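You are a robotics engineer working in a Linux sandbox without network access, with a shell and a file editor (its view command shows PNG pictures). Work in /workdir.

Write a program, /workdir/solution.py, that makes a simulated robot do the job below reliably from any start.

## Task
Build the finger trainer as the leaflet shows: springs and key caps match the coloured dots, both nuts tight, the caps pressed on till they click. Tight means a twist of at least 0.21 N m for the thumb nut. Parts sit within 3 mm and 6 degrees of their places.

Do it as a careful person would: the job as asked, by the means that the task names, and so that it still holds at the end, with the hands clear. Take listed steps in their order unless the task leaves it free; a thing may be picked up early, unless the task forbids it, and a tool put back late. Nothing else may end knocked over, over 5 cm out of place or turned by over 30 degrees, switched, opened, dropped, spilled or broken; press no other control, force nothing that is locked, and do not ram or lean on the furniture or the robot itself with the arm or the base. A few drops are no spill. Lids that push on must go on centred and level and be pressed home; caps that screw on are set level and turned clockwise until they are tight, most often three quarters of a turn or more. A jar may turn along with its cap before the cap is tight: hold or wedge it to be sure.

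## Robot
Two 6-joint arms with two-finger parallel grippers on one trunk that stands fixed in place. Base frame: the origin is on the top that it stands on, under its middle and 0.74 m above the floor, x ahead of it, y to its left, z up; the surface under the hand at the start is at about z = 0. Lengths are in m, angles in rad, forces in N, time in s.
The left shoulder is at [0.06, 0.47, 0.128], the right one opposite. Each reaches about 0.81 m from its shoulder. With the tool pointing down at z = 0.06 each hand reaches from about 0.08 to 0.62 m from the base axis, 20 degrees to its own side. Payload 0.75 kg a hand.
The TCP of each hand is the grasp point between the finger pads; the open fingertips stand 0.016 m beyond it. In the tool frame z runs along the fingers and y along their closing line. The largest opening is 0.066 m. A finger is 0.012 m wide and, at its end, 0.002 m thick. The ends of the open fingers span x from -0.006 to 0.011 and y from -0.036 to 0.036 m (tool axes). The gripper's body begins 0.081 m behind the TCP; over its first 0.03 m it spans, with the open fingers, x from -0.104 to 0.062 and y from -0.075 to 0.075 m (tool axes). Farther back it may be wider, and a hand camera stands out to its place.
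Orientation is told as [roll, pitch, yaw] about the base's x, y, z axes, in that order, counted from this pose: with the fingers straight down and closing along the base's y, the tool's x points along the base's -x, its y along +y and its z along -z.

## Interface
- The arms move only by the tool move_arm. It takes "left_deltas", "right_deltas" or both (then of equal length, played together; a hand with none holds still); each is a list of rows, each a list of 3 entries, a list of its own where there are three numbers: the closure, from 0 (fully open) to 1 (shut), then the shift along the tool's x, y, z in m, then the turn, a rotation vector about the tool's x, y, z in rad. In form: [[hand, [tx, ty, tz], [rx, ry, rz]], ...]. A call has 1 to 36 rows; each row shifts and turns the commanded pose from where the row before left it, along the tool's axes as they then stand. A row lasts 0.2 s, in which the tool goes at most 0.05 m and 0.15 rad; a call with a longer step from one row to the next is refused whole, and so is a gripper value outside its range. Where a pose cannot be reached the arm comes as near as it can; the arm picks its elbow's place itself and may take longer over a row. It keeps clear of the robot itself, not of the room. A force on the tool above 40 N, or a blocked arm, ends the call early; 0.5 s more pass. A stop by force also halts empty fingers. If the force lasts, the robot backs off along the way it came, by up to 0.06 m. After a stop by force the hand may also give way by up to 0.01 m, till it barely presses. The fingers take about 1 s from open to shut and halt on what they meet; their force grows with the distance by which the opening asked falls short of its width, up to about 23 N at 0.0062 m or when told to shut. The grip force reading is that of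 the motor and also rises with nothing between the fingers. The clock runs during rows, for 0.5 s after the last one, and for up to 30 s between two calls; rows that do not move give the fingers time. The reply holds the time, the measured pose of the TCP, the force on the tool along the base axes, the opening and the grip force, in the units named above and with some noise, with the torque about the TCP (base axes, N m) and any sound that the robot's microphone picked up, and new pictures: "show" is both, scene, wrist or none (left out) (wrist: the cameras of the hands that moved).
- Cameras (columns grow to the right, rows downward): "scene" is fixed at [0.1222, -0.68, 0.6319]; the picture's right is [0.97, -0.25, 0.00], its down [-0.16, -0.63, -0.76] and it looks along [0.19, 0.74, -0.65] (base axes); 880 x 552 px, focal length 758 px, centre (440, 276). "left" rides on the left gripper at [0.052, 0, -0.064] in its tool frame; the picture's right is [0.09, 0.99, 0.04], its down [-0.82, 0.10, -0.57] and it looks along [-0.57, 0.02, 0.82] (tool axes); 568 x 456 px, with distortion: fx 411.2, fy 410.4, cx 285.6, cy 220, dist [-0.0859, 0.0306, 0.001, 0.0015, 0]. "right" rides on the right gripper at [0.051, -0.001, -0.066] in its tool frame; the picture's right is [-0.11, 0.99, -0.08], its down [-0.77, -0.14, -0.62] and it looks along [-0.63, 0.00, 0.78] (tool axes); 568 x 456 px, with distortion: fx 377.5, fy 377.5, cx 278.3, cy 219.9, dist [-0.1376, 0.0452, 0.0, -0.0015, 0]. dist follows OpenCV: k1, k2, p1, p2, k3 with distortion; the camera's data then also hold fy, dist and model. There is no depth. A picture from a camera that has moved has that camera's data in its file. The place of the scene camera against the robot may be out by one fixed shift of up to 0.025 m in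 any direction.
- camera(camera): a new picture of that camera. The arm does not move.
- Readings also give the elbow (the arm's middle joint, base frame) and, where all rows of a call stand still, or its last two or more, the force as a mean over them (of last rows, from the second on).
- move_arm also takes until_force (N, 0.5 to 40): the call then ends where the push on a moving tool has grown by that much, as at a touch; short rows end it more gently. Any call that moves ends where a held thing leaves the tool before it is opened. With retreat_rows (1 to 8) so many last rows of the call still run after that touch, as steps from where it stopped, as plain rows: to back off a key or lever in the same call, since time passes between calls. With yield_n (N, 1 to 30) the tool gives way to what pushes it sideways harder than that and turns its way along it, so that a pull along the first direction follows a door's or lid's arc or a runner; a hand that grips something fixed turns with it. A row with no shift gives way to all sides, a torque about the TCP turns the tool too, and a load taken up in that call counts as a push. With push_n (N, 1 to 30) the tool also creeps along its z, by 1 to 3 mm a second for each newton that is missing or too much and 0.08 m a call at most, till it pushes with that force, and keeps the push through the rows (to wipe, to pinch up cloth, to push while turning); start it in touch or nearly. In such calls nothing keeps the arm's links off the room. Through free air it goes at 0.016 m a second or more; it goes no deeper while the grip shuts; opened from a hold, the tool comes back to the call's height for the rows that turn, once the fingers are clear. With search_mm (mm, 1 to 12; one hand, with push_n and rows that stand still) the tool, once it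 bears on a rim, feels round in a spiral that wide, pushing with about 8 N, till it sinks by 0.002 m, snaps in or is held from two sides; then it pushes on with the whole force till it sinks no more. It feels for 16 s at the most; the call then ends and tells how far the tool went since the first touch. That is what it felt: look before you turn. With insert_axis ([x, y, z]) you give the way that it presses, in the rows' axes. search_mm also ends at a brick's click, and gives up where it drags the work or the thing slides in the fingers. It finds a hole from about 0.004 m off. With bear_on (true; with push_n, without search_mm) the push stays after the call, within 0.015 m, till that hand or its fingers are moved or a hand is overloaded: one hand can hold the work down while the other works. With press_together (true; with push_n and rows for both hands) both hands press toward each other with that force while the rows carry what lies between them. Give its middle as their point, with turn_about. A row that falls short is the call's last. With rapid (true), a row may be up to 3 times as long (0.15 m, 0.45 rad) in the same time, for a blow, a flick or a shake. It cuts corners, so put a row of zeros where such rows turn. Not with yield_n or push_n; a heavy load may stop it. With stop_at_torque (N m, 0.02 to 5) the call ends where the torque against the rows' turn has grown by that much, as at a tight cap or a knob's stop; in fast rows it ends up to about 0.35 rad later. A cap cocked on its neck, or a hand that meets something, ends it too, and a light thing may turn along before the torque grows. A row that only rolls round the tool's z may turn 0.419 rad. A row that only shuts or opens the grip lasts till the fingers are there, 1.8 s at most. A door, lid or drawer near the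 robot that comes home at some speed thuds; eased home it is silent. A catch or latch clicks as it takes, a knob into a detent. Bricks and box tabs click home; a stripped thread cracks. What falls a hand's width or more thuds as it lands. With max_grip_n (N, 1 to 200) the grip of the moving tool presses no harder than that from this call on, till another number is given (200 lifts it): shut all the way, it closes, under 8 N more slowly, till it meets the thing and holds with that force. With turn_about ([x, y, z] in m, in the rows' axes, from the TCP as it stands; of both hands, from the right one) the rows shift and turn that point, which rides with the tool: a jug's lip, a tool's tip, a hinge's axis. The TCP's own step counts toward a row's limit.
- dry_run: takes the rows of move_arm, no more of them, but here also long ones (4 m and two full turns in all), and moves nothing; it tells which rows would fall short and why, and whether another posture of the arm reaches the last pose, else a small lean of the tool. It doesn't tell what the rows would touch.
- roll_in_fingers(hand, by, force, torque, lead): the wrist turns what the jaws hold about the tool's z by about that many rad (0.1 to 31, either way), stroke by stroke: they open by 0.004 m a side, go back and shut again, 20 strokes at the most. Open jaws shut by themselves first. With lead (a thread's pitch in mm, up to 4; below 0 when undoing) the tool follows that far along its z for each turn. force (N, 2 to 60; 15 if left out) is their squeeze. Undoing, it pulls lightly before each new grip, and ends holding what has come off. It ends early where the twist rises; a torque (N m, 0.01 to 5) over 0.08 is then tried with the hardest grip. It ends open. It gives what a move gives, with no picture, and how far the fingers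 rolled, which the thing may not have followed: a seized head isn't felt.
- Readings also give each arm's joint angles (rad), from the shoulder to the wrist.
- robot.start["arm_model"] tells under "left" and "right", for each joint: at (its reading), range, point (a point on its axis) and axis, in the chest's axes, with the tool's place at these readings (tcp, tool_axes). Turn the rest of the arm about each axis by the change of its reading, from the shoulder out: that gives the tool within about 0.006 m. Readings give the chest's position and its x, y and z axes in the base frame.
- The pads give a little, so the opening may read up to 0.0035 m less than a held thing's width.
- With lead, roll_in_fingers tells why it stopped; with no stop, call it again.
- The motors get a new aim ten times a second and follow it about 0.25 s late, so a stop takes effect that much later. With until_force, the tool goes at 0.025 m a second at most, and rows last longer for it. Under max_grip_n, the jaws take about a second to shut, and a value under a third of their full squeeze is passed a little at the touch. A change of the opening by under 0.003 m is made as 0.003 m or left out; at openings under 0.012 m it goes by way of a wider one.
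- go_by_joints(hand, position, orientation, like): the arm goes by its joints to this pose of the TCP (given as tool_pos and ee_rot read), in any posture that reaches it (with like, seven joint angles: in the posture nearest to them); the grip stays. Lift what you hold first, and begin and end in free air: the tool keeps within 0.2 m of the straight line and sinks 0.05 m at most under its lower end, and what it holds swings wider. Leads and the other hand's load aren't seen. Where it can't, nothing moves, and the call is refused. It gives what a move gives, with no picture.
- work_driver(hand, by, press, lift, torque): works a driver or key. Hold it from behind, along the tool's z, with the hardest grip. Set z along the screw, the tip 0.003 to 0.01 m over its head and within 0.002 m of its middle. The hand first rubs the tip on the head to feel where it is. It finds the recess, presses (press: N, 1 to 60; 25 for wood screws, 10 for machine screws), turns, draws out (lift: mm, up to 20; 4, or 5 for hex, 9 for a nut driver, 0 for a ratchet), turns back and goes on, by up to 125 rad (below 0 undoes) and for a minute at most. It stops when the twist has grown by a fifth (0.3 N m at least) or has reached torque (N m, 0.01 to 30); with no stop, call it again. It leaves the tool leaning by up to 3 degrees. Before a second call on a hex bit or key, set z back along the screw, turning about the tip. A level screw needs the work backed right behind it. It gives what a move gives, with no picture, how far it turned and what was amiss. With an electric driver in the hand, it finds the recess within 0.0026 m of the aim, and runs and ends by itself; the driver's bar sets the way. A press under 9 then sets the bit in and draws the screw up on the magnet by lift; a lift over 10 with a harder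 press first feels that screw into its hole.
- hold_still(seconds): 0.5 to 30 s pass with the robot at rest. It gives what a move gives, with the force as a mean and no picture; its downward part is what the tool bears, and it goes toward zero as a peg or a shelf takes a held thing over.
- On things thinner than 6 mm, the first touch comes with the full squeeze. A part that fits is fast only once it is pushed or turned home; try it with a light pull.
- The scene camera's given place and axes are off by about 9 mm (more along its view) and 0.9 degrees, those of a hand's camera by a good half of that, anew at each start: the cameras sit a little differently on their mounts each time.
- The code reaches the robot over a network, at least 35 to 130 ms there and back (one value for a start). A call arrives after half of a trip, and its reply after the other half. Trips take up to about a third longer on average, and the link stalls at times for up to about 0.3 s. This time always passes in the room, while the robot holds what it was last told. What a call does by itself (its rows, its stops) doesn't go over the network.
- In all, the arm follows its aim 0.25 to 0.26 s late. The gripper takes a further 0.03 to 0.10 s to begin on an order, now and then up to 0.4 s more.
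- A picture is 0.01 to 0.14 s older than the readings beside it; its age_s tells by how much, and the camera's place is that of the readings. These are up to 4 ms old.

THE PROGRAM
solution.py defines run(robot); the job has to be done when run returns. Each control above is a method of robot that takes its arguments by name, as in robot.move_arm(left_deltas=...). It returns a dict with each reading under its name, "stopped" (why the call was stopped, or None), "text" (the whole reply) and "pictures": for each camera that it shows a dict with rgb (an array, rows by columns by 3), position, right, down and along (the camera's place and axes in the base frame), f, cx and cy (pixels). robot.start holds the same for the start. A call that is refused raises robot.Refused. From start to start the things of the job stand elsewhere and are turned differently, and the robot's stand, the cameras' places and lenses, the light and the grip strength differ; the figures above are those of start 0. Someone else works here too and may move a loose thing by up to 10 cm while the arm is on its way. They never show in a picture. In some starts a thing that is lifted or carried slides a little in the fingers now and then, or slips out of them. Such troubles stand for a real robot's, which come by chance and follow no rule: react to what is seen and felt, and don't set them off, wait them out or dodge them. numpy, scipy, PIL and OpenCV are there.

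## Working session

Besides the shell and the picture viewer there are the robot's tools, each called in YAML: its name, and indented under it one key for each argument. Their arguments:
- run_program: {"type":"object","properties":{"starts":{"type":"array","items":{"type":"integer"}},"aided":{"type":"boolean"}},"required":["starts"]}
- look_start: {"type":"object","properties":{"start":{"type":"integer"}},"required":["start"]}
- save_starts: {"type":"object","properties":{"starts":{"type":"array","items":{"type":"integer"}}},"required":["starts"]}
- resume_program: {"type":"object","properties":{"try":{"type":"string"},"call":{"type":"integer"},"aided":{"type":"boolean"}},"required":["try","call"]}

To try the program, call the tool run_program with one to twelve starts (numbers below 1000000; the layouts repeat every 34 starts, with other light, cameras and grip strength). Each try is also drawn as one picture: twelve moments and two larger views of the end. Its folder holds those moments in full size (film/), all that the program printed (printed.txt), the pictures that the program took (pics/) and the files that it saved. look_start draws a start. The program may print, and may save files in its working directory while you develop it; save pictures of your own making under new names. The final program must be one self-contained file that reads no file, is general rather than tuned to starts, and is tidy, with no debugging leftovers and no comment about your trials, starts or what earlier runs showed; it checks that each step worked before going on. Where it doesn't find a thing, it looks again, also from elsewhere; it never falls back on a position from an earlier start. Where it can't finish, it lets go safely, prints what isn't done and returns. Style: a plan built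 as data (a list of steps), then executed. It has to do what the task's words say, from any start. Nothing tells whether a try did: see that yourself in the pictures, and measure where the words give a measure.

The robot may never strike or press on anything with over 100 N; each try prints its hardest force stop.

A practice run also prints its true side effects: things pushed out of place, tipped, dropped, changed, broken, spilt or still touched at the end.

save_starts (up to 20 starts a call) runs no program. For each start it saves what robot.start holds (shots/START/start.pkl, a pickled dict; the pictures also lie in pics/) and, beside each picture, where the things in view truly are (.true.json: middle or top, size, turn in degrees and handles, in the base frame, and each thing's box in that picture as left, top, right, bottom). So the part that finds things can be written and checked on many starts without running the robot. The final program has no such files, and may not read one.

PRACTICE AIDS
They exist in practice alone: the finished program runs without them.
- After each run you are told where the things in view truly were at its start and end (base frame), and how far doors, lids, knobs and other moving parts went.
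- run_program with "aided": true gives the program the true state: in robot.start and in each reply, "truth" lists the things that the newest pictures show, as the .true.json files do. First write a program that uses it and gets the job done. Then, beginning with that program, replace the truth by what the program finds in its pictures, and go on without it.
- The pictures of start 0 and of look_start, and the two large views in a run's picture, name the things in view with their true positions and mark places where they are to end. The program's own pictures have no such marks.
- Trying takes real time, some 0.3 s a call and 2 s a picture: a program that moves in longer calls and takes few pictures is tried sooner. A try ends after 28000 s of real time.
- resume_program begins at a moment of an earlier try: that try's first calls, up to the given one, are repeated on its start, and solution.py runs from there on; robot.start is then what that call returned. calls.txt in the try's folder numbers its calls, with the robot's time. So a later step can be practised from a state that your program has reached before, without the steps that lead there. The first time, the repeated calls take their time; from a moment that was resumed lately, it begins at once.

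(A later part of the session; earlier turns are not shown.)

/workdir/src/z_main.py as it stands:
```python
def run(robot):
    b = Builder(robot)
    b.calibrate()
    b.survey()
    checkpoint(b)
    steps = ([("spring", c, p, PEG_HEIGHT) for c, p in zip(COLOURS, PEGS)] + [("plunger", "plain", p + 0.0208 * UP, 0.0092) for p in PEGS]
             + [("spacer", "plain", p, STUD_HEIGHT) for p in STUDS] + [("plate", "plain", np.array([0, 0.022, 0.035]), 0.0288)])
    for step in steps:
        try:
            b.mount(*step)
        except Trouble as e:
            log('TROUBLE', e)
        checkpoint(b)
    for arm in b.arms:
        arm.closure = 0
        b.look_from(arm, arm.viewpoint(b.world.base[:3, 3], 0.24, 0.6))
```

```bash
cd /workdir && ls . src dev runs && wc -l src/* && cat build.sh dev/tail.py && cat src/a_geometry.py src/b_view.py
```

```text
.:
__pycache__
build.sh
dev
pics
runs
shots
solution.py
src
start0
view

dev:
cache0.pkl
cache1.pkl
cache11.pkl
cache14.pkl
cache16.pkl
cache19.pkl
cache20.pkl
cache3.pkl
cache4.pkl
cache5.pkl
cache6.pkl
cache7.pkl
cache8.pkl
cache9.pkl
cal.pkl
cam.py
cand0.pkl
cand1.pkl
data.py
ed.py
finger.py
finger2.py
geo.py
inst.pkl
kfit.py
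kfit2.py
kin.py
lag.py
load.py
mont.py
par
poses.pkl
t1.py
t10.py
t11.py
t12.py
t2.py
t3.py
t4.py
t5.py
t6.py
t7.py
t8.py
t9.py
tail.py
truth.py
world0.pkl
world1.pkl
world11.pkl
world14.pkl
world16.pkl
world19.pkl
world20.pkl
world3.pkl
world4.pkl
world5.pkl
world6.pkl
world7.pkl
world8.pkl
world9.pkl

runs:
003_start0
004_start0
004_start12
004_start18
005_start12
006_start12
006_start13
006_start16
006_start21
006_start3
006_start7
007_start12
009_start0
009_start3
010_start1
010_start11
010_start14
010_start16
010_start19
010_start20
010_start4
010_start5
010_start6
010_start7
010_start8
010_start9

src:
a_geometry.py
b_view.py
c_arm.py
d_base.py
e_shapes.py
f_world.py
g_grasps.py
h_skills.py
z_main.py
  168 src/a_geometry.py
  203 src/b_view.py
  188 src/c_arm.py
  115 src/d_base.py
   95 src/e_shapes.py
  195 src/f_world.py
  150 src/g_grasps.py
  137 src/h_skills.py
   16 src/z_main.py
 1267 total
#!/bin/bash
# usage: build.sh [final | MAIN.py]
cd /workdir
if [ "$1" = final ]; then cat src/*.py | grep -v '# DEV$' > solution.py
else cat src/[a-y]_*.py ${1:-src/z_main.py} dev/tail.py > solution.py; fi
python -m py_compile solution.py && wc -l solution.py


import pickle as _pk, traceback as _tb, time as _tm
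np.set_printoptions(suppress=True, linewidth=220, precision=2)
_REC = []
def log(*a):
    with open('log.txt', 'a') as f: print('[%d %.0f]' % (len(_REC) - 1, _REC[-1][2].get('clock', -1) if _REC and isinstance(_REC[-1][2], dict) else 0), *a, file=f)
def _slim(o):
    o = dict(o); o['pictures'] = {c: {k: (cv2.imencode('.png', np.asarray(v, np.uint8))[1] if k == 'rgb' else v) for k, v in p.items()} for c, p in (o.get('pictures') or {}).items()}
    return o
class _Recorder:
    def __init__(s, r): s._r = r; s.start = r.start; s.Refused = r.Refused; _REC.append(('start', {}, _slim(r.start)))
    def __getattr__(s, n):
        def call(**kw):
            try: o = getattr(s._r, n)(**kw)
            except s.Refused as e: _REC.append((n, kw, str(e))); log('REFUSED', n, e); raise
            _REC.append((n, kw, _slim(o)))
            if o.get('stopped'): log('STOPPED', o['stopped'])
            for l in o['text'].splitlines():
                if 'sound' in l or 'heard' in l: log('SOUND', l)
            return o
        return call
_IMS = []
def show(v, shape, pose, size=200):
    p = apply(pose, shape.height / 2 * UP); u = v.project(p); k = size / 2 / (max(.026, shape.radius * .5) * v.focal[0] / length(p - v.eye))
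    M = np.array([[k, 0, size / 2 - k * u[0]], [0, k, size / 2 - k * u[1]]]); im = cv2.warpAffine(v.pixels, M, (size, size), flags=cv2.INTER_CUBIC).clip(0, 255).astype(np.uint8)
    uv = v.project(apply(pose, shape.outline(apply(invert(pose), v.eye))[:, :3]))
    for u in uv[v.shows(uv)] @ M[:, :2].T + M[:, 2]: cv2.circle(im, tuple(np.round(u).astype(int).tolist()), 0, (255, 0, 255), 1)
    cv2.putText(im, str(len(_REC) - 1), (2, 14), 0, .45, (255, 0, 0)); _IMS.append(im)
def _flat(x):
    if isinstance(x, (list, tuple)): return type(x)(_flat(y) for y in x)
    if isinstance(x, Thing): return ('T', x.kind, x.pose, x.colour)
    return x
def checkpoint(b):
    w = b.world
    _pk.dump(dict(arms=[{k: (vars(v) if k == 'linkage' else v) for k, v in vars(a).items() if k not in ('robot', 'reply', 'given_linkage')} for a in b.arms], busy=b.busy and b.busy.name,
                  world={k: _flat(v) for k, v in vars(w).items() if k not in ('shapes', 'rejected')}), open('ck%d.pkl' % (len(_REC) - 1), 'wb'))
def restore(robot, d):
    for a in d['arms']: robot.start.setdefault('pictures', {}).setdefault(a['name'], dict(right=[1, 0, 0], down=[0, 1, 0], along=[0, 0, 1], position=[0, 0, 0]))
    robot.start.setdefault('arm_model', d.get('arm_model'))
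    b = Builder(robot); w = b.world = World(d['world']['base'], d['world']['scale'])
    def un(x): return Thing(x[1], w.shapes[x[1]], x[2], x[3]) if isinstance(x, tuple) and len(x) == 4 and isinstance(x[0], str) and x[0] == 'T' else [un(y) for y in x] if isinstance(x, list) else x
    vars(w).update({k: un(v) for k, v in d['world'].items()})
    for a, x in zip(b.arms, d['arms']):
        l = copy.copy(a.linkage); vars(l).update(x['linkage']); vars(a).update(x); a.linkage = l
        if a.name == d['busy']: b.busy = a
    return b
_run = run
def run(robot):
    try: _run(_Recorder(robot))
    except Exception: log(_tb.format_exc()); print(_tb.format_exc()[-600:])
    finally: log('cpu', _tm.process_time()); _pk.dump(_REC, open('rec.pkl', 'wb')); _pk.dump(_IMS, open('ims.pkl', 'wb'))
"""Builds the finger trainer with two soft arms and their hand cameras.

Each arm first calibrates itself on the trainer's base. Parts are found by
fitting their outlines to pictures, moved along grasps that are checked against
a model of the table, and looked at again once they are in place.
"""
import collections
import copy
import functools
import itertools
from dataclasses import dataclass, field, replace

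import cv2
import numpy as np
from scipy import ndimage
from scipy.spatial.transform import Rotation

MM = 0.001
DEG = np.pi / 180
UP = np.array([0.0, 0.0, 1.0])


class Trouble(Exception):
    """A step did not work out; the plan decides whether to try it again."""


# ---------------------------------------------------------------- geometry

def turn(vector):
    return cv2.Rodrigues(np.asarray(vector, float))[0]


def about(axis, angles):
    """Rotations about a coordinate axis, for one angle or many."""
    i, j = (axis + 1) % 3, (axis + 2) % 3
    rotation = np.zeros(np.shape(angles) + (3, 3))
    rotation[..., axis, axis] = 1
    rotation[..., i, i] = rotation[..., j, j] = np.cos(angles)
    rotation[..., j, i] = np.sin(angles)
    rotation[..., i, j] = -rotation[..., j, i]
    return rotation


about_x, about_y, about_z = (functools.partial(about, axis) for axis in range(3))


def frame(rotation=None, origin=(0, 0, 0)):
    pose = np.eye(4)
    if rotation is not None:
        pose[:3, :3] = rotation
    pose[:3, 3] = origin
    return pose


def invert(pose):
    return frame(pose[:3, :3].T, -pose[:3, 3] @ pose[:3, :3])


def apply(pose, points):
    return np.asarray(points, float) @ pose[:3, :3].T + pose[:3, 3]


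def shifted(pose, shift):
    return frame(pose[:3, :3], pose[:3, 3] + shift)


def nudged(pose, step):
    """The pose turned by step[:3] and shifted by step[3:], in its own axes."""
    return pose @ frame(turn(step[:3]), step[3:6])


def step_to(pose, goal):
    """The step that nudged() needs to take the pose to the goal."""
    change = invert(pose) @ goal
    return np.r_[Rotation.from_matrix(change[:3, :3]).as_rotvec(), change[:3, 3]]


def length(vectors):
    return np.sqrt(np.sum(np.square(vectors), -1))


def unit(vectors):
    return vectors / (length(vectors)[..., None] + 1e-12)


def angle_between(a, b):
    return np.arccos(np.clip(unit(a) @ unit(b), -1, 1))


def along(axis, origin=(0, 0, 0)):
    """A pose with the given z axis and a level y axis."""
    return frame(about_z(np.arctan2(axis[1], axis[0])) @ about_y(angle_between(axis, UP)), origin)


def lattice(*ranges):
    return np.stack(np.meshgrid(*ranges, indexing="ij"), -1).astype(float)


def least_misfit(misfits, x, rounds=8):
    """Gauss-Newton steps on misfits that are given in standard deviations; outliers count for less."""
    for _ in range(rounds):
        errors = misfits(x)
        slopes = np.array([misfits(x + step) - errors for step in 1e-4 * np.eye(len(x))]) / 1e-4
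        weighted = slopes / np.sqrt(1 + (errors / 3) ** 2)
        x = x - np.linalg.solve(weighted @ slopes.T, weighted @ errors)
    return x


# -------------------------------------------------------------- kinematics

JOINTS = [0, 1, 3, 4, 5, 6]


class Linkage:
    """Closed-form kinematics of one arm, measured off the robot's arm model."""

    def __init__(self, model, chest):
        point, axis = np.array(model["point"]), np.array(model["axis"])
        self.shoulder = point[1] + chest
        self.upper = length(point[3] - point[1])
        self.fore = length(point[5] - point[3])
        self.hand = length(model["tcp"] - point[5])
        self.crook = np.arctan2(np.cross(UP, point[3] - point[1]) @ axis[1], point[3, 2] - point[1, 2]) - model["at"][1]
        self.low, self.high = np.array(model["range"])[JOINTS].T
        self.tilt = np.eye(3)

    def reseated(self, tilt, shift):
        """The same arm on a mount that is a little out of level and out of place."""
        other = copy.copy(self)
        other.tilt, other.shoulder = turn([*tilt, 0]), self.shoulder + shift
        return other

    def chain(self, q):
        """The tool's pose, and each joint's axis and a point on it."""
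        r2 = self.tilt @ about_z(q[0]) @ about_y(q[1] + self.crook)
        r3 = r2 @ about_y(q[2] - self.crook)
        r5 = r3 @ about_z(q[3]) @ about_y(q[4])
        elbow = self.shoulder + self.upper * r2[:, 2]
        wrist = elbow + self.fore * r3[:, 2]
        axes = np.array([self.tilt[:, 2], r2[:, 1], r2[:, 1], r3[:, 2], r5[:, 1], r5[:, 2]])
        points = np.array([self.shoulder, self.shoulder, elbow, wrist, wrist, wrist])
        return frame(r5 @ about_z(q[5]), wrist + self.hand * r5[:, 2]), axes, points

    def pose(self, q):
        return self.chain(q)[0]

    def jacobian(self, q, point):
        """Turn and shift of a point on the tool for each joint, in base axes."""
        _, axes, points = self.chain(q)
        return np.c_[axes, np.cross(axes, point - points)].T

    def wrist(self, poses):
        return poses[..., :3, 3] - self.hand * poses[..., :3, 2] - self.shoulder

    def spare_reach(self, poses):
        return self.upper + self.fore - length(self.wrist(poses))

    def joints(self, poses):
        x, y, z = np.moveaxis(self.wrist(poses) @ self.tilt, -1, 0)
        cosine = (x * x + y * y + z * z - self.upper ** 2 - self.fore ** 2) / (2 * self.upper * self.fore)
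        swing, bend = np.arctan2(y, x), np.arccos(np.clip(cosine, -1, 1))
        lift = (np.arctan2(np.hypot(x, y), z)
                - np.arctan2(self.fore * np.sin(bend), self.upper + self.fore * np.cos(bend)))
        rest = about_y(-lift - bend) @ about_z(-swing) @ self.tilt.T @ poses[..., :3, :3]
        return np.stack([swing, lift - self.crook, bend + self.crook, np.arctan2(rest[..., 1, 2], rest[..., 0, 2]),
                         np.arccos(np.clip(rest[..., 2, 2], -1, 1)), np.arctan2(rest[..., 2, 1], -rest[..., 2, 0])], -1)




# ---------------------------------------------------------------- pictures

# Sections through one finger: z, from x, to x, and how far its inner and outer faces lie behind the pad.
FINGER = np.array([[16, -2, 8.5, 0, 1.5], [-26, -20, 21, 2.5, 22], [-44, -28, 31, 4, 28], [-62, -22, 23, 4, 28]]) * MM


def finger_corners(opening, side):
    """Four corners for each section of a finger, in the tool's frame."""
    z, low, high = FINGER.T[:3]
    inner, outer = side * (opening / 2 + FINGER.T[3:])
    return np.stack([np.c_[x, y, z] for x, y in ((low, inner), (high, inner), (high, outer), (low, outer))], 1)


class View:
    """A hand camera's picture with the pose from which it was taken."""

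    def __init__(self, picture, pose, mount, opening):
        self.pixels = cv2.GaussianBlur(np.asarray(picture["rgb"], np.float32), (0, 0), 0.7)
        self.pose = pose
        self.focal = np.array([picture["f"], picture.get("fy", picture["f"])])
        self.centre = np.array([picture["cx"], picture["cy"]])
        self.distortion = np.asarray(picture.get("dist", np.zeros(5)), float)
        self.free = np.ones(self.pixels.shape[:2], np.uint8)
        for side in (-1, 1):
            corners = finger_corners(opening, side)[:3]
            outline = np.concatenate([corners[:-1] + share * np.diff(corners, axis=0) for share in np.linspace(0, 1, 8)])
            hull = cv2.convexHull(self.project(apply(pose @ invert(mount), outline.reshape(-1, 3))).astype(np.int32))
            cv2.fillConvexPoly(self.free, hull, 0)
        self.free = cv2.erode(self.free, np.ones((7, 7)), borderValue=0)

    @property
    def eye(self):
        return self.pose[:3, 3]

    def project(self, points):
        seen = (points - self.eye) @ self.pose[:3, :3]
        flat = seen[..., :2] / np.maximum(seen[..., 2], length(seen[..., :2]) / 1.6 + 1e-9)[..., None]
        x, y = flat[..., 0], flat[..., 1]
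        k1, k2, p1, p2, k3 = self.distortion
        r = x * x + y * y
        bulge = 1 + r * (k1 + r * (k2 + r * k3))
        bent = np.stack([x * bulge + 2 * p1 * x * y + p2 * (r + 2 * x * x),
                         y * bulge + 2 * p2 * x * y + p1 * (r + 2 * y * y)], -1)
        return bent * self.focal + self.centre

    def sample(self, uv, image=None):
        """Values of the picture, or of an image like it, at pixel positions."""
        image = self.pixels if image is None else image
        flat = uv.reshape(-1, 2).astype(np.float32)
        padded = np.resize(flat, (len(flat) // 512 + 1, 512, 2))
        values = cv2.remap(image, padded, None, cv2.INTER_LINEAR, borderMode=cv2.BORDER_REPLICATE)
        return values.reshape(-1, *image.shape[2:])[:len(flat)].reshape(uv.shape[:-1] + image.shape[2:])

    def shows(self, uv):
        return self.sample(uv, self.free) > 0

    def normals(self, points, tangents):
        """Pixel positions of edge points, and the directions that lead out of the shape there."""
        uv = self.project(points)
        way = unit(self.project(points + 1e-4 * tangents) - uv)
        return uv, np.stack([-way[..., 1], way[..., 0]], -1)

    def find_edges(self, uv, normals, signs, reach):
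        """Offsets to the nearest strong edges, and how clear each is: near 1 at best, 0 where there is none."""
        steps = np.arange(-reach - 1, reach + 1.01, 0.5)
        lines = uv[:, None] + normals[:, None] * steps[:, None]
        colours = self.sample(lines)
        drop = colours[:, :-2] - colours[:, 2:]
        strength = np.where(signs[:, None] == 0, length(drop), signs[:, None] * drop.sum(2) / np.sqrt(3))
        middle = strength[:, 1:-1]
        peaks = (middle >= strength[:, :-2]) & (middle > strength[:, 2:]) & (middle > 3.5) & self.shows(lines[:, 2:-2])
        merit = peaks * np.sqrt(np.abs(middle)) * np.exp(-0.5 * (steps[2:-2] / reach) ** 2)
        rows, best = np.arange(len(uv)), merit.argmax(1)
        before, top, after = (strength[rows, best + i] for i in range(3))
        found = peaks[rows, best]
        offsets = steps[best + 2] + 0.25 * (before - after) / np.minimum(before - 2 * top + after, -1e-6)
        edges, aside = uv + normals * (offsets * found)[:, None], normals[:, ::-1] * (1, -1)
        askew = length(self.sample(edges + aside) - self.sample(edges - aside))
        return offsets * found, found * top ** 2 / (top ** 2 + askew ** 2 + 30)


# An outline is an array with a row for each edge point: its place, its tangent (anticlockwise as the
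# eye sees the shape) and a sign: 1 where the inside is brighter, -1 where darker, 0 where unknown.

def circle(centre, radius, sign=0, count=24):
    angles = (np.arange(count) + 0.5) * 2 * np.pi / count
    c, s, zero = np.cos(angles), np.sin(angles), np.zeros(count)
    return np.c_[centre + radius * np.c_[c, s, zero], -s, c, zero, zero + sign]


def line(start, end, sign=0, count=12):
    start, end = np.asarray(start, float), np.asarray(end, float)
    shares = (np.arange(count)[:, None] + 0.5) / count
    return np.c_[start + shares * (end - start), np.tile(np.r_[unit(end - start), sign], (count, 1))]


def far_side(outline, eye):
    """The points of a level outline at which the wall under it is turned away from the eye."""
    return outline[np.sum(np.cross(outline[:, 3:6], UP) * (eye - outline[:, :3]), 1) < 0]


@dataclass
class Fit:
    """A fitted pose, with the share of the outline that lies on edges: in all, and on its weakest side."""
    pose: np.ndarray
    information: np.ndarray
    support: float
    weakest: float
    points: int


def fit_pose(outline_from, guess, spread, views, reaches=(6, 4, 3, 2, 2), hidden=None):
    """Draws a shape's outline onto the edges in the views.

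    spread holds the standard deviations of the guess in its own axes (turn, then shift), or a covariance.
    hidden(points, eye) tells which points lie behind other things.
    """
    spread = np.asarray(spread, float)
    prior = np.diag(spread ** -2) if spread.ndim == 1 else np.linalg.inv(spread)
    pose = guess
    for reach in reaches:
        rows = [np.zeros((0, 8))]
        for view in views:
            outline = outline_from(apply(invert(pose), view.eye))
            outline = outline[view.shows(view.project(apply(pose, outline[:, :3])))]
            if hidden and len(outline):
                outline = outline[~hidden(apply(pose, outline[:, :3]), view.eye)]
            if not len(outline):
                continue
            points = apply(pose, outline[:, :3])
            uv, normals = view.normals(points, outline[:, 3:6] @ pose[:3, :3].T)
            moved = view.project(points[:, None] + 1e-5 * pose[:3, :3].T) - uv[:, None]
            slope = np.sum(moved * normals[:, None], 2) / 1e-5
            rows.append(np.column_stack([np.cross(outline[:, :3], slope), slope,
                                         *view.find_edges(uv, normals, outline[:, 6], reach)]))
        rows = np.concatenate(rows)
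        slopes, offsets, clarity = rows[:, :6], rows[:, 6], rows[:, 7]
        step, pull = np.zeros(6), prior @ step_to(pose, guess)
        for width in np.geomspace(reach / 2, 0.3 + reach / 8, 5):
            weights = clarity / (1 + ((offsets - slopes @ step) / width) ** 2)
            information = slopes.T @ (slopes * weights[:, None])
            step = np.linalg.solve(information + prior, slopes.T @ (weights * offsets) + pull)
        pose = nudged(pose, step)
    hits = clarity / (1 + ((offsets - slopes @ step) / (0.75 * reach)) ** 4)
    ways = unit((slopes[:, 3:] @ pose[:3, :3].T)[:, :2])
    facing = np.maximum(ways @ circle(0, 1, count=12)[:, :2].T, 0) ** 4
    return Fit(pose, information, hits.sum() / (len(hits) + 5), np.min(hits @ facing / (facing.sum(0) + 1)), len(hits))


def peaks(score, least, distance):
    """Indices of the local maxima, the highest first."""
    found = np.argwhere((score == ndimage.maximum_filter(score, distance)) & (score > least))
    return found[np.argsort(-score[tuple(found.T)])]


class EdgeField:
    """For level slices through a box: how well the views agree on a level edge, and which way it runs."""
    CELL = np.array([1.25, 1.25, 3.0]) * MM

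    def __init__(self, views, low, high):
        self.views, self.low = views, np.asarray(low)
        xs, ys, zs = (np.arange(*span) for span in zip(low, high, self.CELL))
        total = np.zeros((len(zs), len(xs), len(ys), 3), np.float32)
        for view in views:
            uv = view.project(lattice(xs, ys, zs[:1])[:, :, 0])
            gx, gy = np.gradient(cv2.GaussianBlur(view.sample(uv), (0, 0), 0.5), axis=(0, 1))
            xx, xy, yy = (np.sum(product, 2) for product in (gx * gx, gx * gy, gy * gy))
            energy = (xx + yy + cv2.dilate(xx + yy, np.ones((5, 5)))) / 2 + 120
            edges = np.dstack([xx - yy, 2 * xy, energy]) * (view.shows(uv) / energy)[..., None]
            under = ((view.eye - low) / self.CELL)[1::-1]
            for layer, z in zip(total, zs):
                shrink = (view.eye[2] - z) / (view.eye[2] - zs[0])
                layer += cv2.warpAffine(edges, np.c_[shrink * np.eye(2), (1 - shrink) * under], (len(ys), len(xs)))
        self.edges = np.moveaxis(total[..., :2] / (total[..., 2:] + 0.5), -1, 0).copy()

    def match(self, outline):
        """For each cell, the evidence for an outline that is centred over it; its heights count as they are."""
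        cells = np.round((outline[:, :3] - self.low * UP) / self.CELL).astype(int)
        across = 2 * np.arctan2(outline[:, 3], -outline[:, 4])
        ways = np.c_[np.cos(across), np.sin(across)]
        layers, rows, columns = self.edges.shape[1:]
        score = np.zeros((rows, columns), np.float32)
        for (i, j, k), shares in zip(cells, (ways - ways.mean(0)).tolist()):
            target = score[max(-i, 0):rows - i, max(-j, 0):columns - j]
            for edges, share in zip(self.edges[:, np.clip(k, 0, layers - 1)], shares):
                target += share * edges[max(i, 0):rows + i, max(j, 0):columns + j]
        return score / len(outline)

    def search(self, outline_from, poses, count):
        """The likeliest places for a shape that stands like one of the poses, whose x and y are zero."""
        best, which = np.full(self.edges.shape[2:], -1, np.float32), np.zeros(self.edges.shape[2:], int)
        for index, pose in enumerate(poses):
            outline = outline_from(apply(invert(pose), 100 * UP))
            outline = outline[::len(outline) // 80 + 1]
            score = self.match(np.c_[apply(pose, outline[:, :3]), outline[:, 3:6] @ pose[:3, :3].T])
            which[score > best] = index
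            best = np.maximum(best, score)
        return [(best[i, j], shifted(poses[which[i, j]], (self.low + (i, j, 0) * self.CELL) * (1, 1, 0)))
                for i, j in peaks(best, 0.1, 7)[:count]]
```

```bash
cd /workdir && cat src/c_arm.py src/h_skills.py src/z_main.py
```

```text
# -------------------------------------------------------------------- arms

DOWN = np.diag([-1.0, 1.0, -1.0])
WIDEST = 0.066
STIFFNESS = np.array([43, 265, 227, 10.4, 37, 10.4])
FRICTION_LAG = np.array([2, 19, 6, 2.5, 4, 3]) * 1e-3
RELUCTANCE = np.array([0.02, 0.02, 0.03, 0.08, 0.02, 0.02])


class Arm:
    """Moves one arm in true coordinates.

    The joints read with fixed offsets, which calibration finds. They also come to rest behind their
    command, by a lag for each direction that is learnt on the way and added to every command.
    """

    def __init__(self, robot, name):
        self.robot, self.name = robot, name
        self.given_linkage = Linkage(robot.start["arm_model"][name], np.array(robot.start["chest position"]))
        self.linkage = self.given_linkage
        self.side = np.sign(self.linkage.shoulder[1])
        self.offsets = np.zeros(6)
        self.lags = {1: -FRICTION_LAG, -1: FRICTION_LAG}
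        self.ways = np.ones(6)
        self.closure = 0.0
        self.take(robot.start)
        self.given_mount = invert(self.read_pose) @ self.read_camera(robot.start["pictures"][name])
        self.mount = self.given_mount
        self.command, self.command_known = self.read_pose, False

    def take(self, reply):
        roll, pitch, yaw = reply[f"{self.name}_ee_rot"]
        self.read_pose = frame(about_z(yaw) @ about_y(pitch) @ about_x(roll) @ DOWN, reply[f"{self.name}_tool_pos"])
        self.read_joints = self.given_linkage.joints(self.read_pose)
        self.opening = reply[f"{self.name}_grip_width"]
        self.reply = reply

    @staticmethod
    def read_camera(picture):
        u, _, v = np.linalg.svd(np.c_[picture["right"], picture["down"], picture["along"]])
        return frame(u @ v, picture["position"])

    @property
    def joints(self):
        return self.read_joints + self.offsets

    @property
    def pose(self):
        return self.linkage.pose(self.joints)

    def bearing(self, point):
        way = point - self.linkage.shoulder
        return np.arctan2(way[1], way[0])

    def reaches(self, poses, spare=0.008):
        q = self.linkage.joints(poses) - self.offsets
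        return (np.all((q > self.linkage.low + 0.06) & (q < self.linkage.high - 0.06), -1)
                & (q[..., 4] > 0.3) & (np.abs(q[..., 3]) < 1.9) & (self.linkage.spare_reach(poses) > spare))

    def within_reach(self, pose, spare=0.004):
        """The pose, drawn level toward the shoulder if it is too far away."""
        wrist = self.linkage.wrist(pose)
        limit = np.sqrt((self.linkage.upper + self.linkage.fore - spare) ** 2 - wrist[2] ** 2)
        return shifted(pose, np.r_[unit(wrist[:2]) * min(0, limit - length(wrist[:2])), 0])

    def lag(self, q):
        sag = np.array([0, 0.004 + 0.028 * np.sin(q[1] + self.linkage.crook), 0.003, 0, 0.002, 0])
        return sag + np.where(self.ways > 0, self.lags[1], self.lags[-1])

    def send(self, commands, **options):
        """Plays commanded poses, a row or more for each; tells whether all were played."""
        rows, last = [], self.command
        for command in commands:
            step = step_to(last, command)
            count = int(max(length(step[:3]) / 0.148, length(step[3:]) / 0.049)) + 1
            for i in range(count):
                shift = step[3:] / count @ turn(step[:3] * i / count)
                rows.append([float(self.closure), shift.tolist(), (step[:3] / count).tolist()])
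            last = command
        for first in range(0, len(rows), 36):
            wanted = options if first + 36 >= len(rows) else {}
            self.take(self.robot.move_arm(**{f"{self.name}_deltas": rows[first:first + 36]}, **wanted))
            if self.reply["stopped"]:
                self.lose_command()
                return False
        self.command = last
        return True

    def lose_command(self):
        self.command = self.given_linkage.pose(self.read_joints - self.lag(self.read_joints))
        self.command_known = False

    def regain_command(self):
        """In free air, makes the robot's commanded pose the one that is reckoned here."""
        r = self.command[:3, :3] @ DOWN
        angles = [np.arctan2(r[2, 1], r[2, 2]), -np.arcsin(r[2, 0]), np.arctan2(r[1, 0], r[0, 0])]
        try:
            self.take(self.robot.go_by_joints(hand=self.name, position=self.command[:3, 3].tolist(),
                                              orientation=[float(angle) for angle in angles],
                                              like=self.reply[f"{self.name}_joint angles"]))
        except self.robot.Refused:
            return
        self.lags = {1: -FRICTION_LAG, -1: FRICTION_LAG}
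        self.command_known = True

    def follow(self, path, free=True, rest=0, **options):
        """Goes through true joint positions. A free move also teaches the lags."""
        commands, last = [], self.joints
        for q in path:
            before = self.ways
            self.ways = np.where(np.abs(q - last) > 2e-4, np.sign(q - last), before)
            if not commands and np.any(self.ways[1:3] != before[1:3]):
                commands.append(self.given_linkage.pose(last - self.offsets - self.lag(last)))
            commands.append(self.given_linkage.pose(q - self.offsets - self.lag(q)))
            last = q
        done = self.send(commands + commands[-1:] * rest, **options)
        if done and free:
            for way, lag in self.lags.items():
                learnt = lag + 0.7 * (self.joints - last) * (self.ways == way)
                self.lags[way] = np.clip(learnt + way * FRICTION_LAG, -0.02, 0.02) - way * FRICTION_LAG
        return done

    def path(self, start, goal, stride):
        """Joint positions along a straight line, slower toward its ends."""
        q0, q1 = self.linkage.joints(start), self.linkage.joints(goal)
        turning = [self.linkage.pose(q0 + (q1 - q0) * share) for share in np.linspace(0, 1, 5)]
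        angle = sum(length(step_to(a, b)[:3]) for a, b in zip(turning, turning[1:]))
        shift = goal[:3, 3] - start[:3, 3]
        paces = np.r_[0.5, np.ones(int(max(length(shift) / stride, angle / 0.135))), 0.5]
        poses = [frame(self.linkage.pose(q0 + (q1 - q0) * share)[:3, :3], start[:3, 3] + shift * share)
                 for share in np.cumsum(paces) / paces.sum()]
        return [self.linkage.joints(self.within_reach(pose, 0.002)) for pose in poses]

    def go(self, *goals, stride=0.04, **options):
        poses = [self.pose] + [self.within_reach(goal, 0.002) for goal in goals]
        return self.follow([q for a, b in zip(poses, poses[1:]) for q in self.path(a, b, stride)], **options)

    def settle(self, goal, points=((0, 0, 0.015),), tolerance=0.4 * MM, rounds=6):
        """Corrects the pose till the points, given in the tool's frame, are where the goal has them; gives the miss."""
        weights = np.array([1, 1, 0.4])
        for remaining in range(rounds, -1, -1):
            here = apply(self.pose, points)
            misses = (apply(goal, points) - here) * weights
            log('    settle', (misses / weights * 1e3).ravel(), np.degrees(step_to(self.pose, goal)[:3]))  # DEV
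            if length(misses).max() < tolerance or not remaining:
                return length(misses).max()
            slopes = [self.linkage.jacobian(self.joints, point) for point in here]
            twist = self.pose[:3, :3] @ step_to(self.pose, goal)[:3]
            step = np.linalg.lstsq(np.concatenate([slope[3:] * weights[:, None] for slope in slopes]
                                                  + [0.02 * slopes[0][:3], np.diag(RELUCTANCE)]),
                                   np.r_[misses.ravel(), 0.02 * twist, np.zeros(6)], rcond=None)[0]
            self.follow([self.joints + step * (np.abs(step) > 4e-4)])

    def set_opening(self, opening, **options):
        self.closure = np.clip(1 - opening / WIDEST, 0, 1)
        self.send([self.command], **options)

    def look(self, *goals, **options):
        """Goes through the poses, if there are any, and takes a picture."""
        if goals:
            self.go(*goals, rest=1, show="wrist", **options)
        pictures = self.reply.get("pictures") if goals else None
        picture = (pictures or self.robot.camera(camera=self.name)["pictures"])[self.name]
        read_joints = self.given_linkage.joints(self.read_camera(picture) @ invert(self.given_mount))
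        view = View(picture, self.linkage.pose(read_joints + self.offsets) @ self.mount, self.mount, self.opening)
        view.arm, view.read_joints = self, read_joints
        return view

    def viewpoint(self, target, height, outward=0.0, sideways=0.0, spin=0.0):
        """A tool pose from which the camera, that high above the target, has it in the middle of the picture.

        The line of sight leans away from the shoulder by outward, or by more if the arm is too short.
        Without spin the camera rides on the shoulder's side of the hand.
        """
        for lean in np.arange(outward, 60 * DEG, 4 * DEG):
            axes = (about_z(self.bearing(target)) @ about_y(-lean) @ about_x(sideways)
                    @ about_z(spin + np.pi / 2) @ about_x(np.pi))
            pose = frame(axes, target + axes[:, 2] * height / axes[2, 2]) @ invert(self.mount)
            if self.linkage.spare_reach(pose) > 0.01:
                break
        return self.within_reach(pose)

    @property
    def home(self):
        spot = np.array([0.26, 0.42 * self.side, 0.24])
        return frame(about_z(self.bearing(spot)) @ DOWN, spot)


# ------------------------------------------------------------------ skills

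SURVEY = [(x, y) for row, y in enumerate((0.31, 0.18, 0.05)) for x in (0.24, 0.33, 0.42, 0.50)[::(-1) ** row]]
SURVEY_HEIGHT, TRAVEL_HEIGHT = 0.26, 0.165


class Builder:
    """The robot, what it knows of the table, and what it can do there."""

    def __init__(self, robot):
        self.arms = [Arm(robot, name) for name in ("left", "right")]
        self.world = self.busy = None

    def use(self, arm):
        """Only one arm is over the work at a time."""
        if self.busy not in (None, arm):
            self.travel(self.busy, self.busy.home)
        self.busy = arm

    def route(self, arm, goal):
        height = self.world.table + TRAVEL_HEIGHT
        if not arm.command_known:
            arm.go(shifted(arm.pose, max(height - arm.pose[2, 3], 0) * UP))
            arm.regain_command()
        return [shifted(pose, (height - pose[2, 3]) * UP) for pose in (arm.pose, goal) if pose[2, 3] < height - 5 * MM] + [goal]

    def travel(self, arm, goal):
        if not arm.go(*self.route(arm, goal)):
            raise Trouble(f"the {arm.name} arm was stopped on its way")

    def look_from(self, arm, pose):
        self.use(arm)
        return arm.look(*self.route(arm, pose))

    def look_down(self, arm, x, y):
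        camera = frame(about_z(0.1 * arm.side - np.pi / 2) @ about_x(np.pi), (x, y, self.world.table + SURVEY_HEIGHT))
        arm.closure = 0
        return self.look_from(arm, camera @ invert(arm.mount))

    def calibrate(self):
        for arm in self.arms:
            arm.regain_command()
        self.arms[1].go(self.arms[1].home)
        self.world = World(*calibrate_on_base(self.arms))

    def survey(self):
        views = [self.look_down(arm, x, y * arm.side) for arm in self.arms[::-1] for x, y in SURVEY]
        edges = self.world.edge_field(views)
        if not self.world.mat:
            self.world.find_furniture(edges)
        self.world.find_parts(edges)
        log('missing', dict(self.world.missing()))  # DEV

    def pick(self, part, move):
        arm, world = move.arm, self.world
        part.pose = move.start
        arm.closure = 1 - move.opening / WIDEST
        view = self.look_from(arm, shifted(part.pose @ move.grasp, 0.02 * UP) @ frame(None, -0.03 * UP))
        fit = fit_pose(part.shape.outline, part.pose, [0.002] * 3 + [1.5 * MM, 1.5 * MM, 0.1 * MM] if part.pose[2, 2] > 0.99 else [0.02] * 3 + [1 * MM] * 3, [view], (8, 6, 4, 3, 3), world.hidden(part))
        log('  hover', step_to(part.pose, fit.pose) * 1e3, round(fit.support, 2), fit.points)  # DEV
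        show(view, part.shape, fit.pose)  # DEV
        if fit.support < 0.35:
            raise Trouble(f"the {part.kind} is not where it was")
        part.pose = fit.pose
        tool = part.pose @ move.grasp
        arm.go(shifted(tool, 0.018 * UP), stride=0.015)
        arm.settle(shifted(tool, 0.018 * UP), tolerance=1.2 * MM)
        arm.go(tool, stride=0.008)
        arm.settle(tool, tolerance=0.6 * MM)
        arm.set_opening(0)
        log('  gripped', arm.opening, round(grip_width(part), 4), arm.reply[arm.name + '_grasp_force'], step_to(tool, arm.pose) * 1e3)  # DEV
        if abs(arm.opening + 1.5 * MM - grip_width(part)) > 3.5 * MM:
            raise Trouble(f"the fingers missed the {part.kind}")
        held = invert(move.grasp)
        held[[0, 2], 3] = (invert(arm.pose) @ part.pose)[[0, 2], 3]
        self.in_hand(arm, part, held, arm.look())
        arm.go(shifted(arm.pose, 0.02 * UP), stride=0.01)
        return held

    def in_hand(self, arm, part, held, view):
        tool = view.pose @ invert(arm.mount)
        fit = fit_pose(part.shape.outline, tool @ held, [0.01, 0.05, 0.01, 1 * MM, 1 * MM, 0.5 * MM], [view], (8, 6, 4, 3, 3))
        log('  in hand', step_to(tool @ held, fit.pose) * 1e3, round(fit.support, 2), fit.points)  # DEV
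        show(view, part.shape, fit.pose)  # DEV
        part.pose = fit.pose
        return invert(tool) @ fit.pose

    def place(self, arm, part, held, target, entry):
        world, opening = self.world, grip_width(part) + 7 * MM
        targets = target @ spins(part)
        target = targets[pose_costs(world, arm, targets @ invert(held), opening, part).argmin()]
        view = self.look_from(arm, shifted(target @ invert(held), (entry + 0.04) * UP))
        held = self.in_hand(arm, part, held, view)
        fit = fit_pose(functools.partial(base_outline, world.scale), world.base, [0.002] * 3 + [0.5 * MM] * 3, [view], (4, 3, 2), world.hidden())
        log('  base', (apply(fit.pose @ invert(world.base), target[:3, 3]) - target[:3, 3]) * 1e3, round(fit.support, 2), fit.points)  # DEV
        target = fit.pose @ invert(world.base) @ target
        tool, foot = target @ invert(held), [held[:3, 3]]
        if part.kind == "plate":
            foot = apply(held, part.shape.holes[-2:] * (1, 1, 0))
        for height in (entry + 10 * MM, entry + 2 * MM):
            arm.go(shifted(tool, height * UP), stride=0.012)
        arm.settle(shifted(tool, (entry + 2 * MM) * UP), foot)
        for height in (max(entry - 5 * MM, 0), 1 * MM, -1 * MM, -3 * MM):
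            arm.go(shifted(tool, height * UP), stride=0.005, free=False)
            log('  down', round(height * 1e3, 1), ((arm.pose @ held)[:3, 3] - target[:3, 3]) * 1e3, arm.reply[arm.name + '_ft_force'])  # DEV
            if (arm.pose @ held)[2, 3] - target[2, 3] > height + 3 * MM:
                break
        return target

    def let_go(self, arm, part, target):
        arm.set_opening(grip_width(part) + 7 * MM)
        arm.go(shifted(arm.pose, 0.025 * UP), stride=0.012)
        part.pose = target
        view = arm.look(shifted(arm.pose, 0.02 * UP) @ frame(None, -0.03 * UP))
        fit = fit_pose(part.shape.outline, part.pose, [0.02] * 3 + [1 * MM] * 3, [view], (6, 4, 3, 3), self.world.hidden(part))
        log('  placed', step_to(part.pose, fit.pose) * 1e3, round(fit.support, 2), fit.points)  # DEV
        show(view, part.shape, fit.pose)  # DEV

    def fetch(self, kind, colour, seat):
        world = self.world
        part = min((part for part in world.loose if (part.kind, part.colour) == (kind, colour)), key=lambda part: length(part.middle - seat[:3, 3]))
        while True:
            move = next_move(world, self.arms, part, seat)
            log('MOVE', kind, colour, move.arm.name, part.middle * 1e3, 'pitch', round(np.degrees(np.arctan2(-move.grasp[0, 2], -move.grasp[2, 2]))), 'cost', round(move.cost, 1), '' if move.target is seat else move.target[:3, 3])  # DEV
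            held = self.pick(part, move)
            if move.target is seat:
                return move.arm, part, held
            self.let_go(move.arm, part, self.place(move.arm, part, held, move.target, 0))

    def mount(self, kind, colour, point, entry):
        seat = self.world.on_base(point)
        arm, part, held = self.fetch(kind, colour, seat)
        self.let_go(arm, part, self.place(arm, part, held, seat, entry * self.world.scale))
        self.world.loose.remove(part)
        self.world.mounted.append(part)


def run(robot):
    b = Builder(robot)
    b.calibrate()
    b.survey()
    checkpoint(b)
    steps = ([("spring", c, p, PEG_HEIGHT) for c, p in zip(COLOURS, PEGS)] + [("plunger", "plain", p + 0.0208 * UP, 0.0092) for p in PEGS]
             + [("spacer", "plain", p, STUD_HEIGHT) for p in STUDS] + [("plate", "plain", np.array([0, 0.022, 0.035]), 0.0288)])
    for step in steps:
        try:
            b.mount(*step)
        except Trouble as e:
            log('TROUBLE', e)
        checkpoint(b)
    for arm in b.arms:
        arm.closure = 0
        b.look_from(arm, arm.viewpoint(b.world.base[:3, 3], 0.24, 0.6))
```

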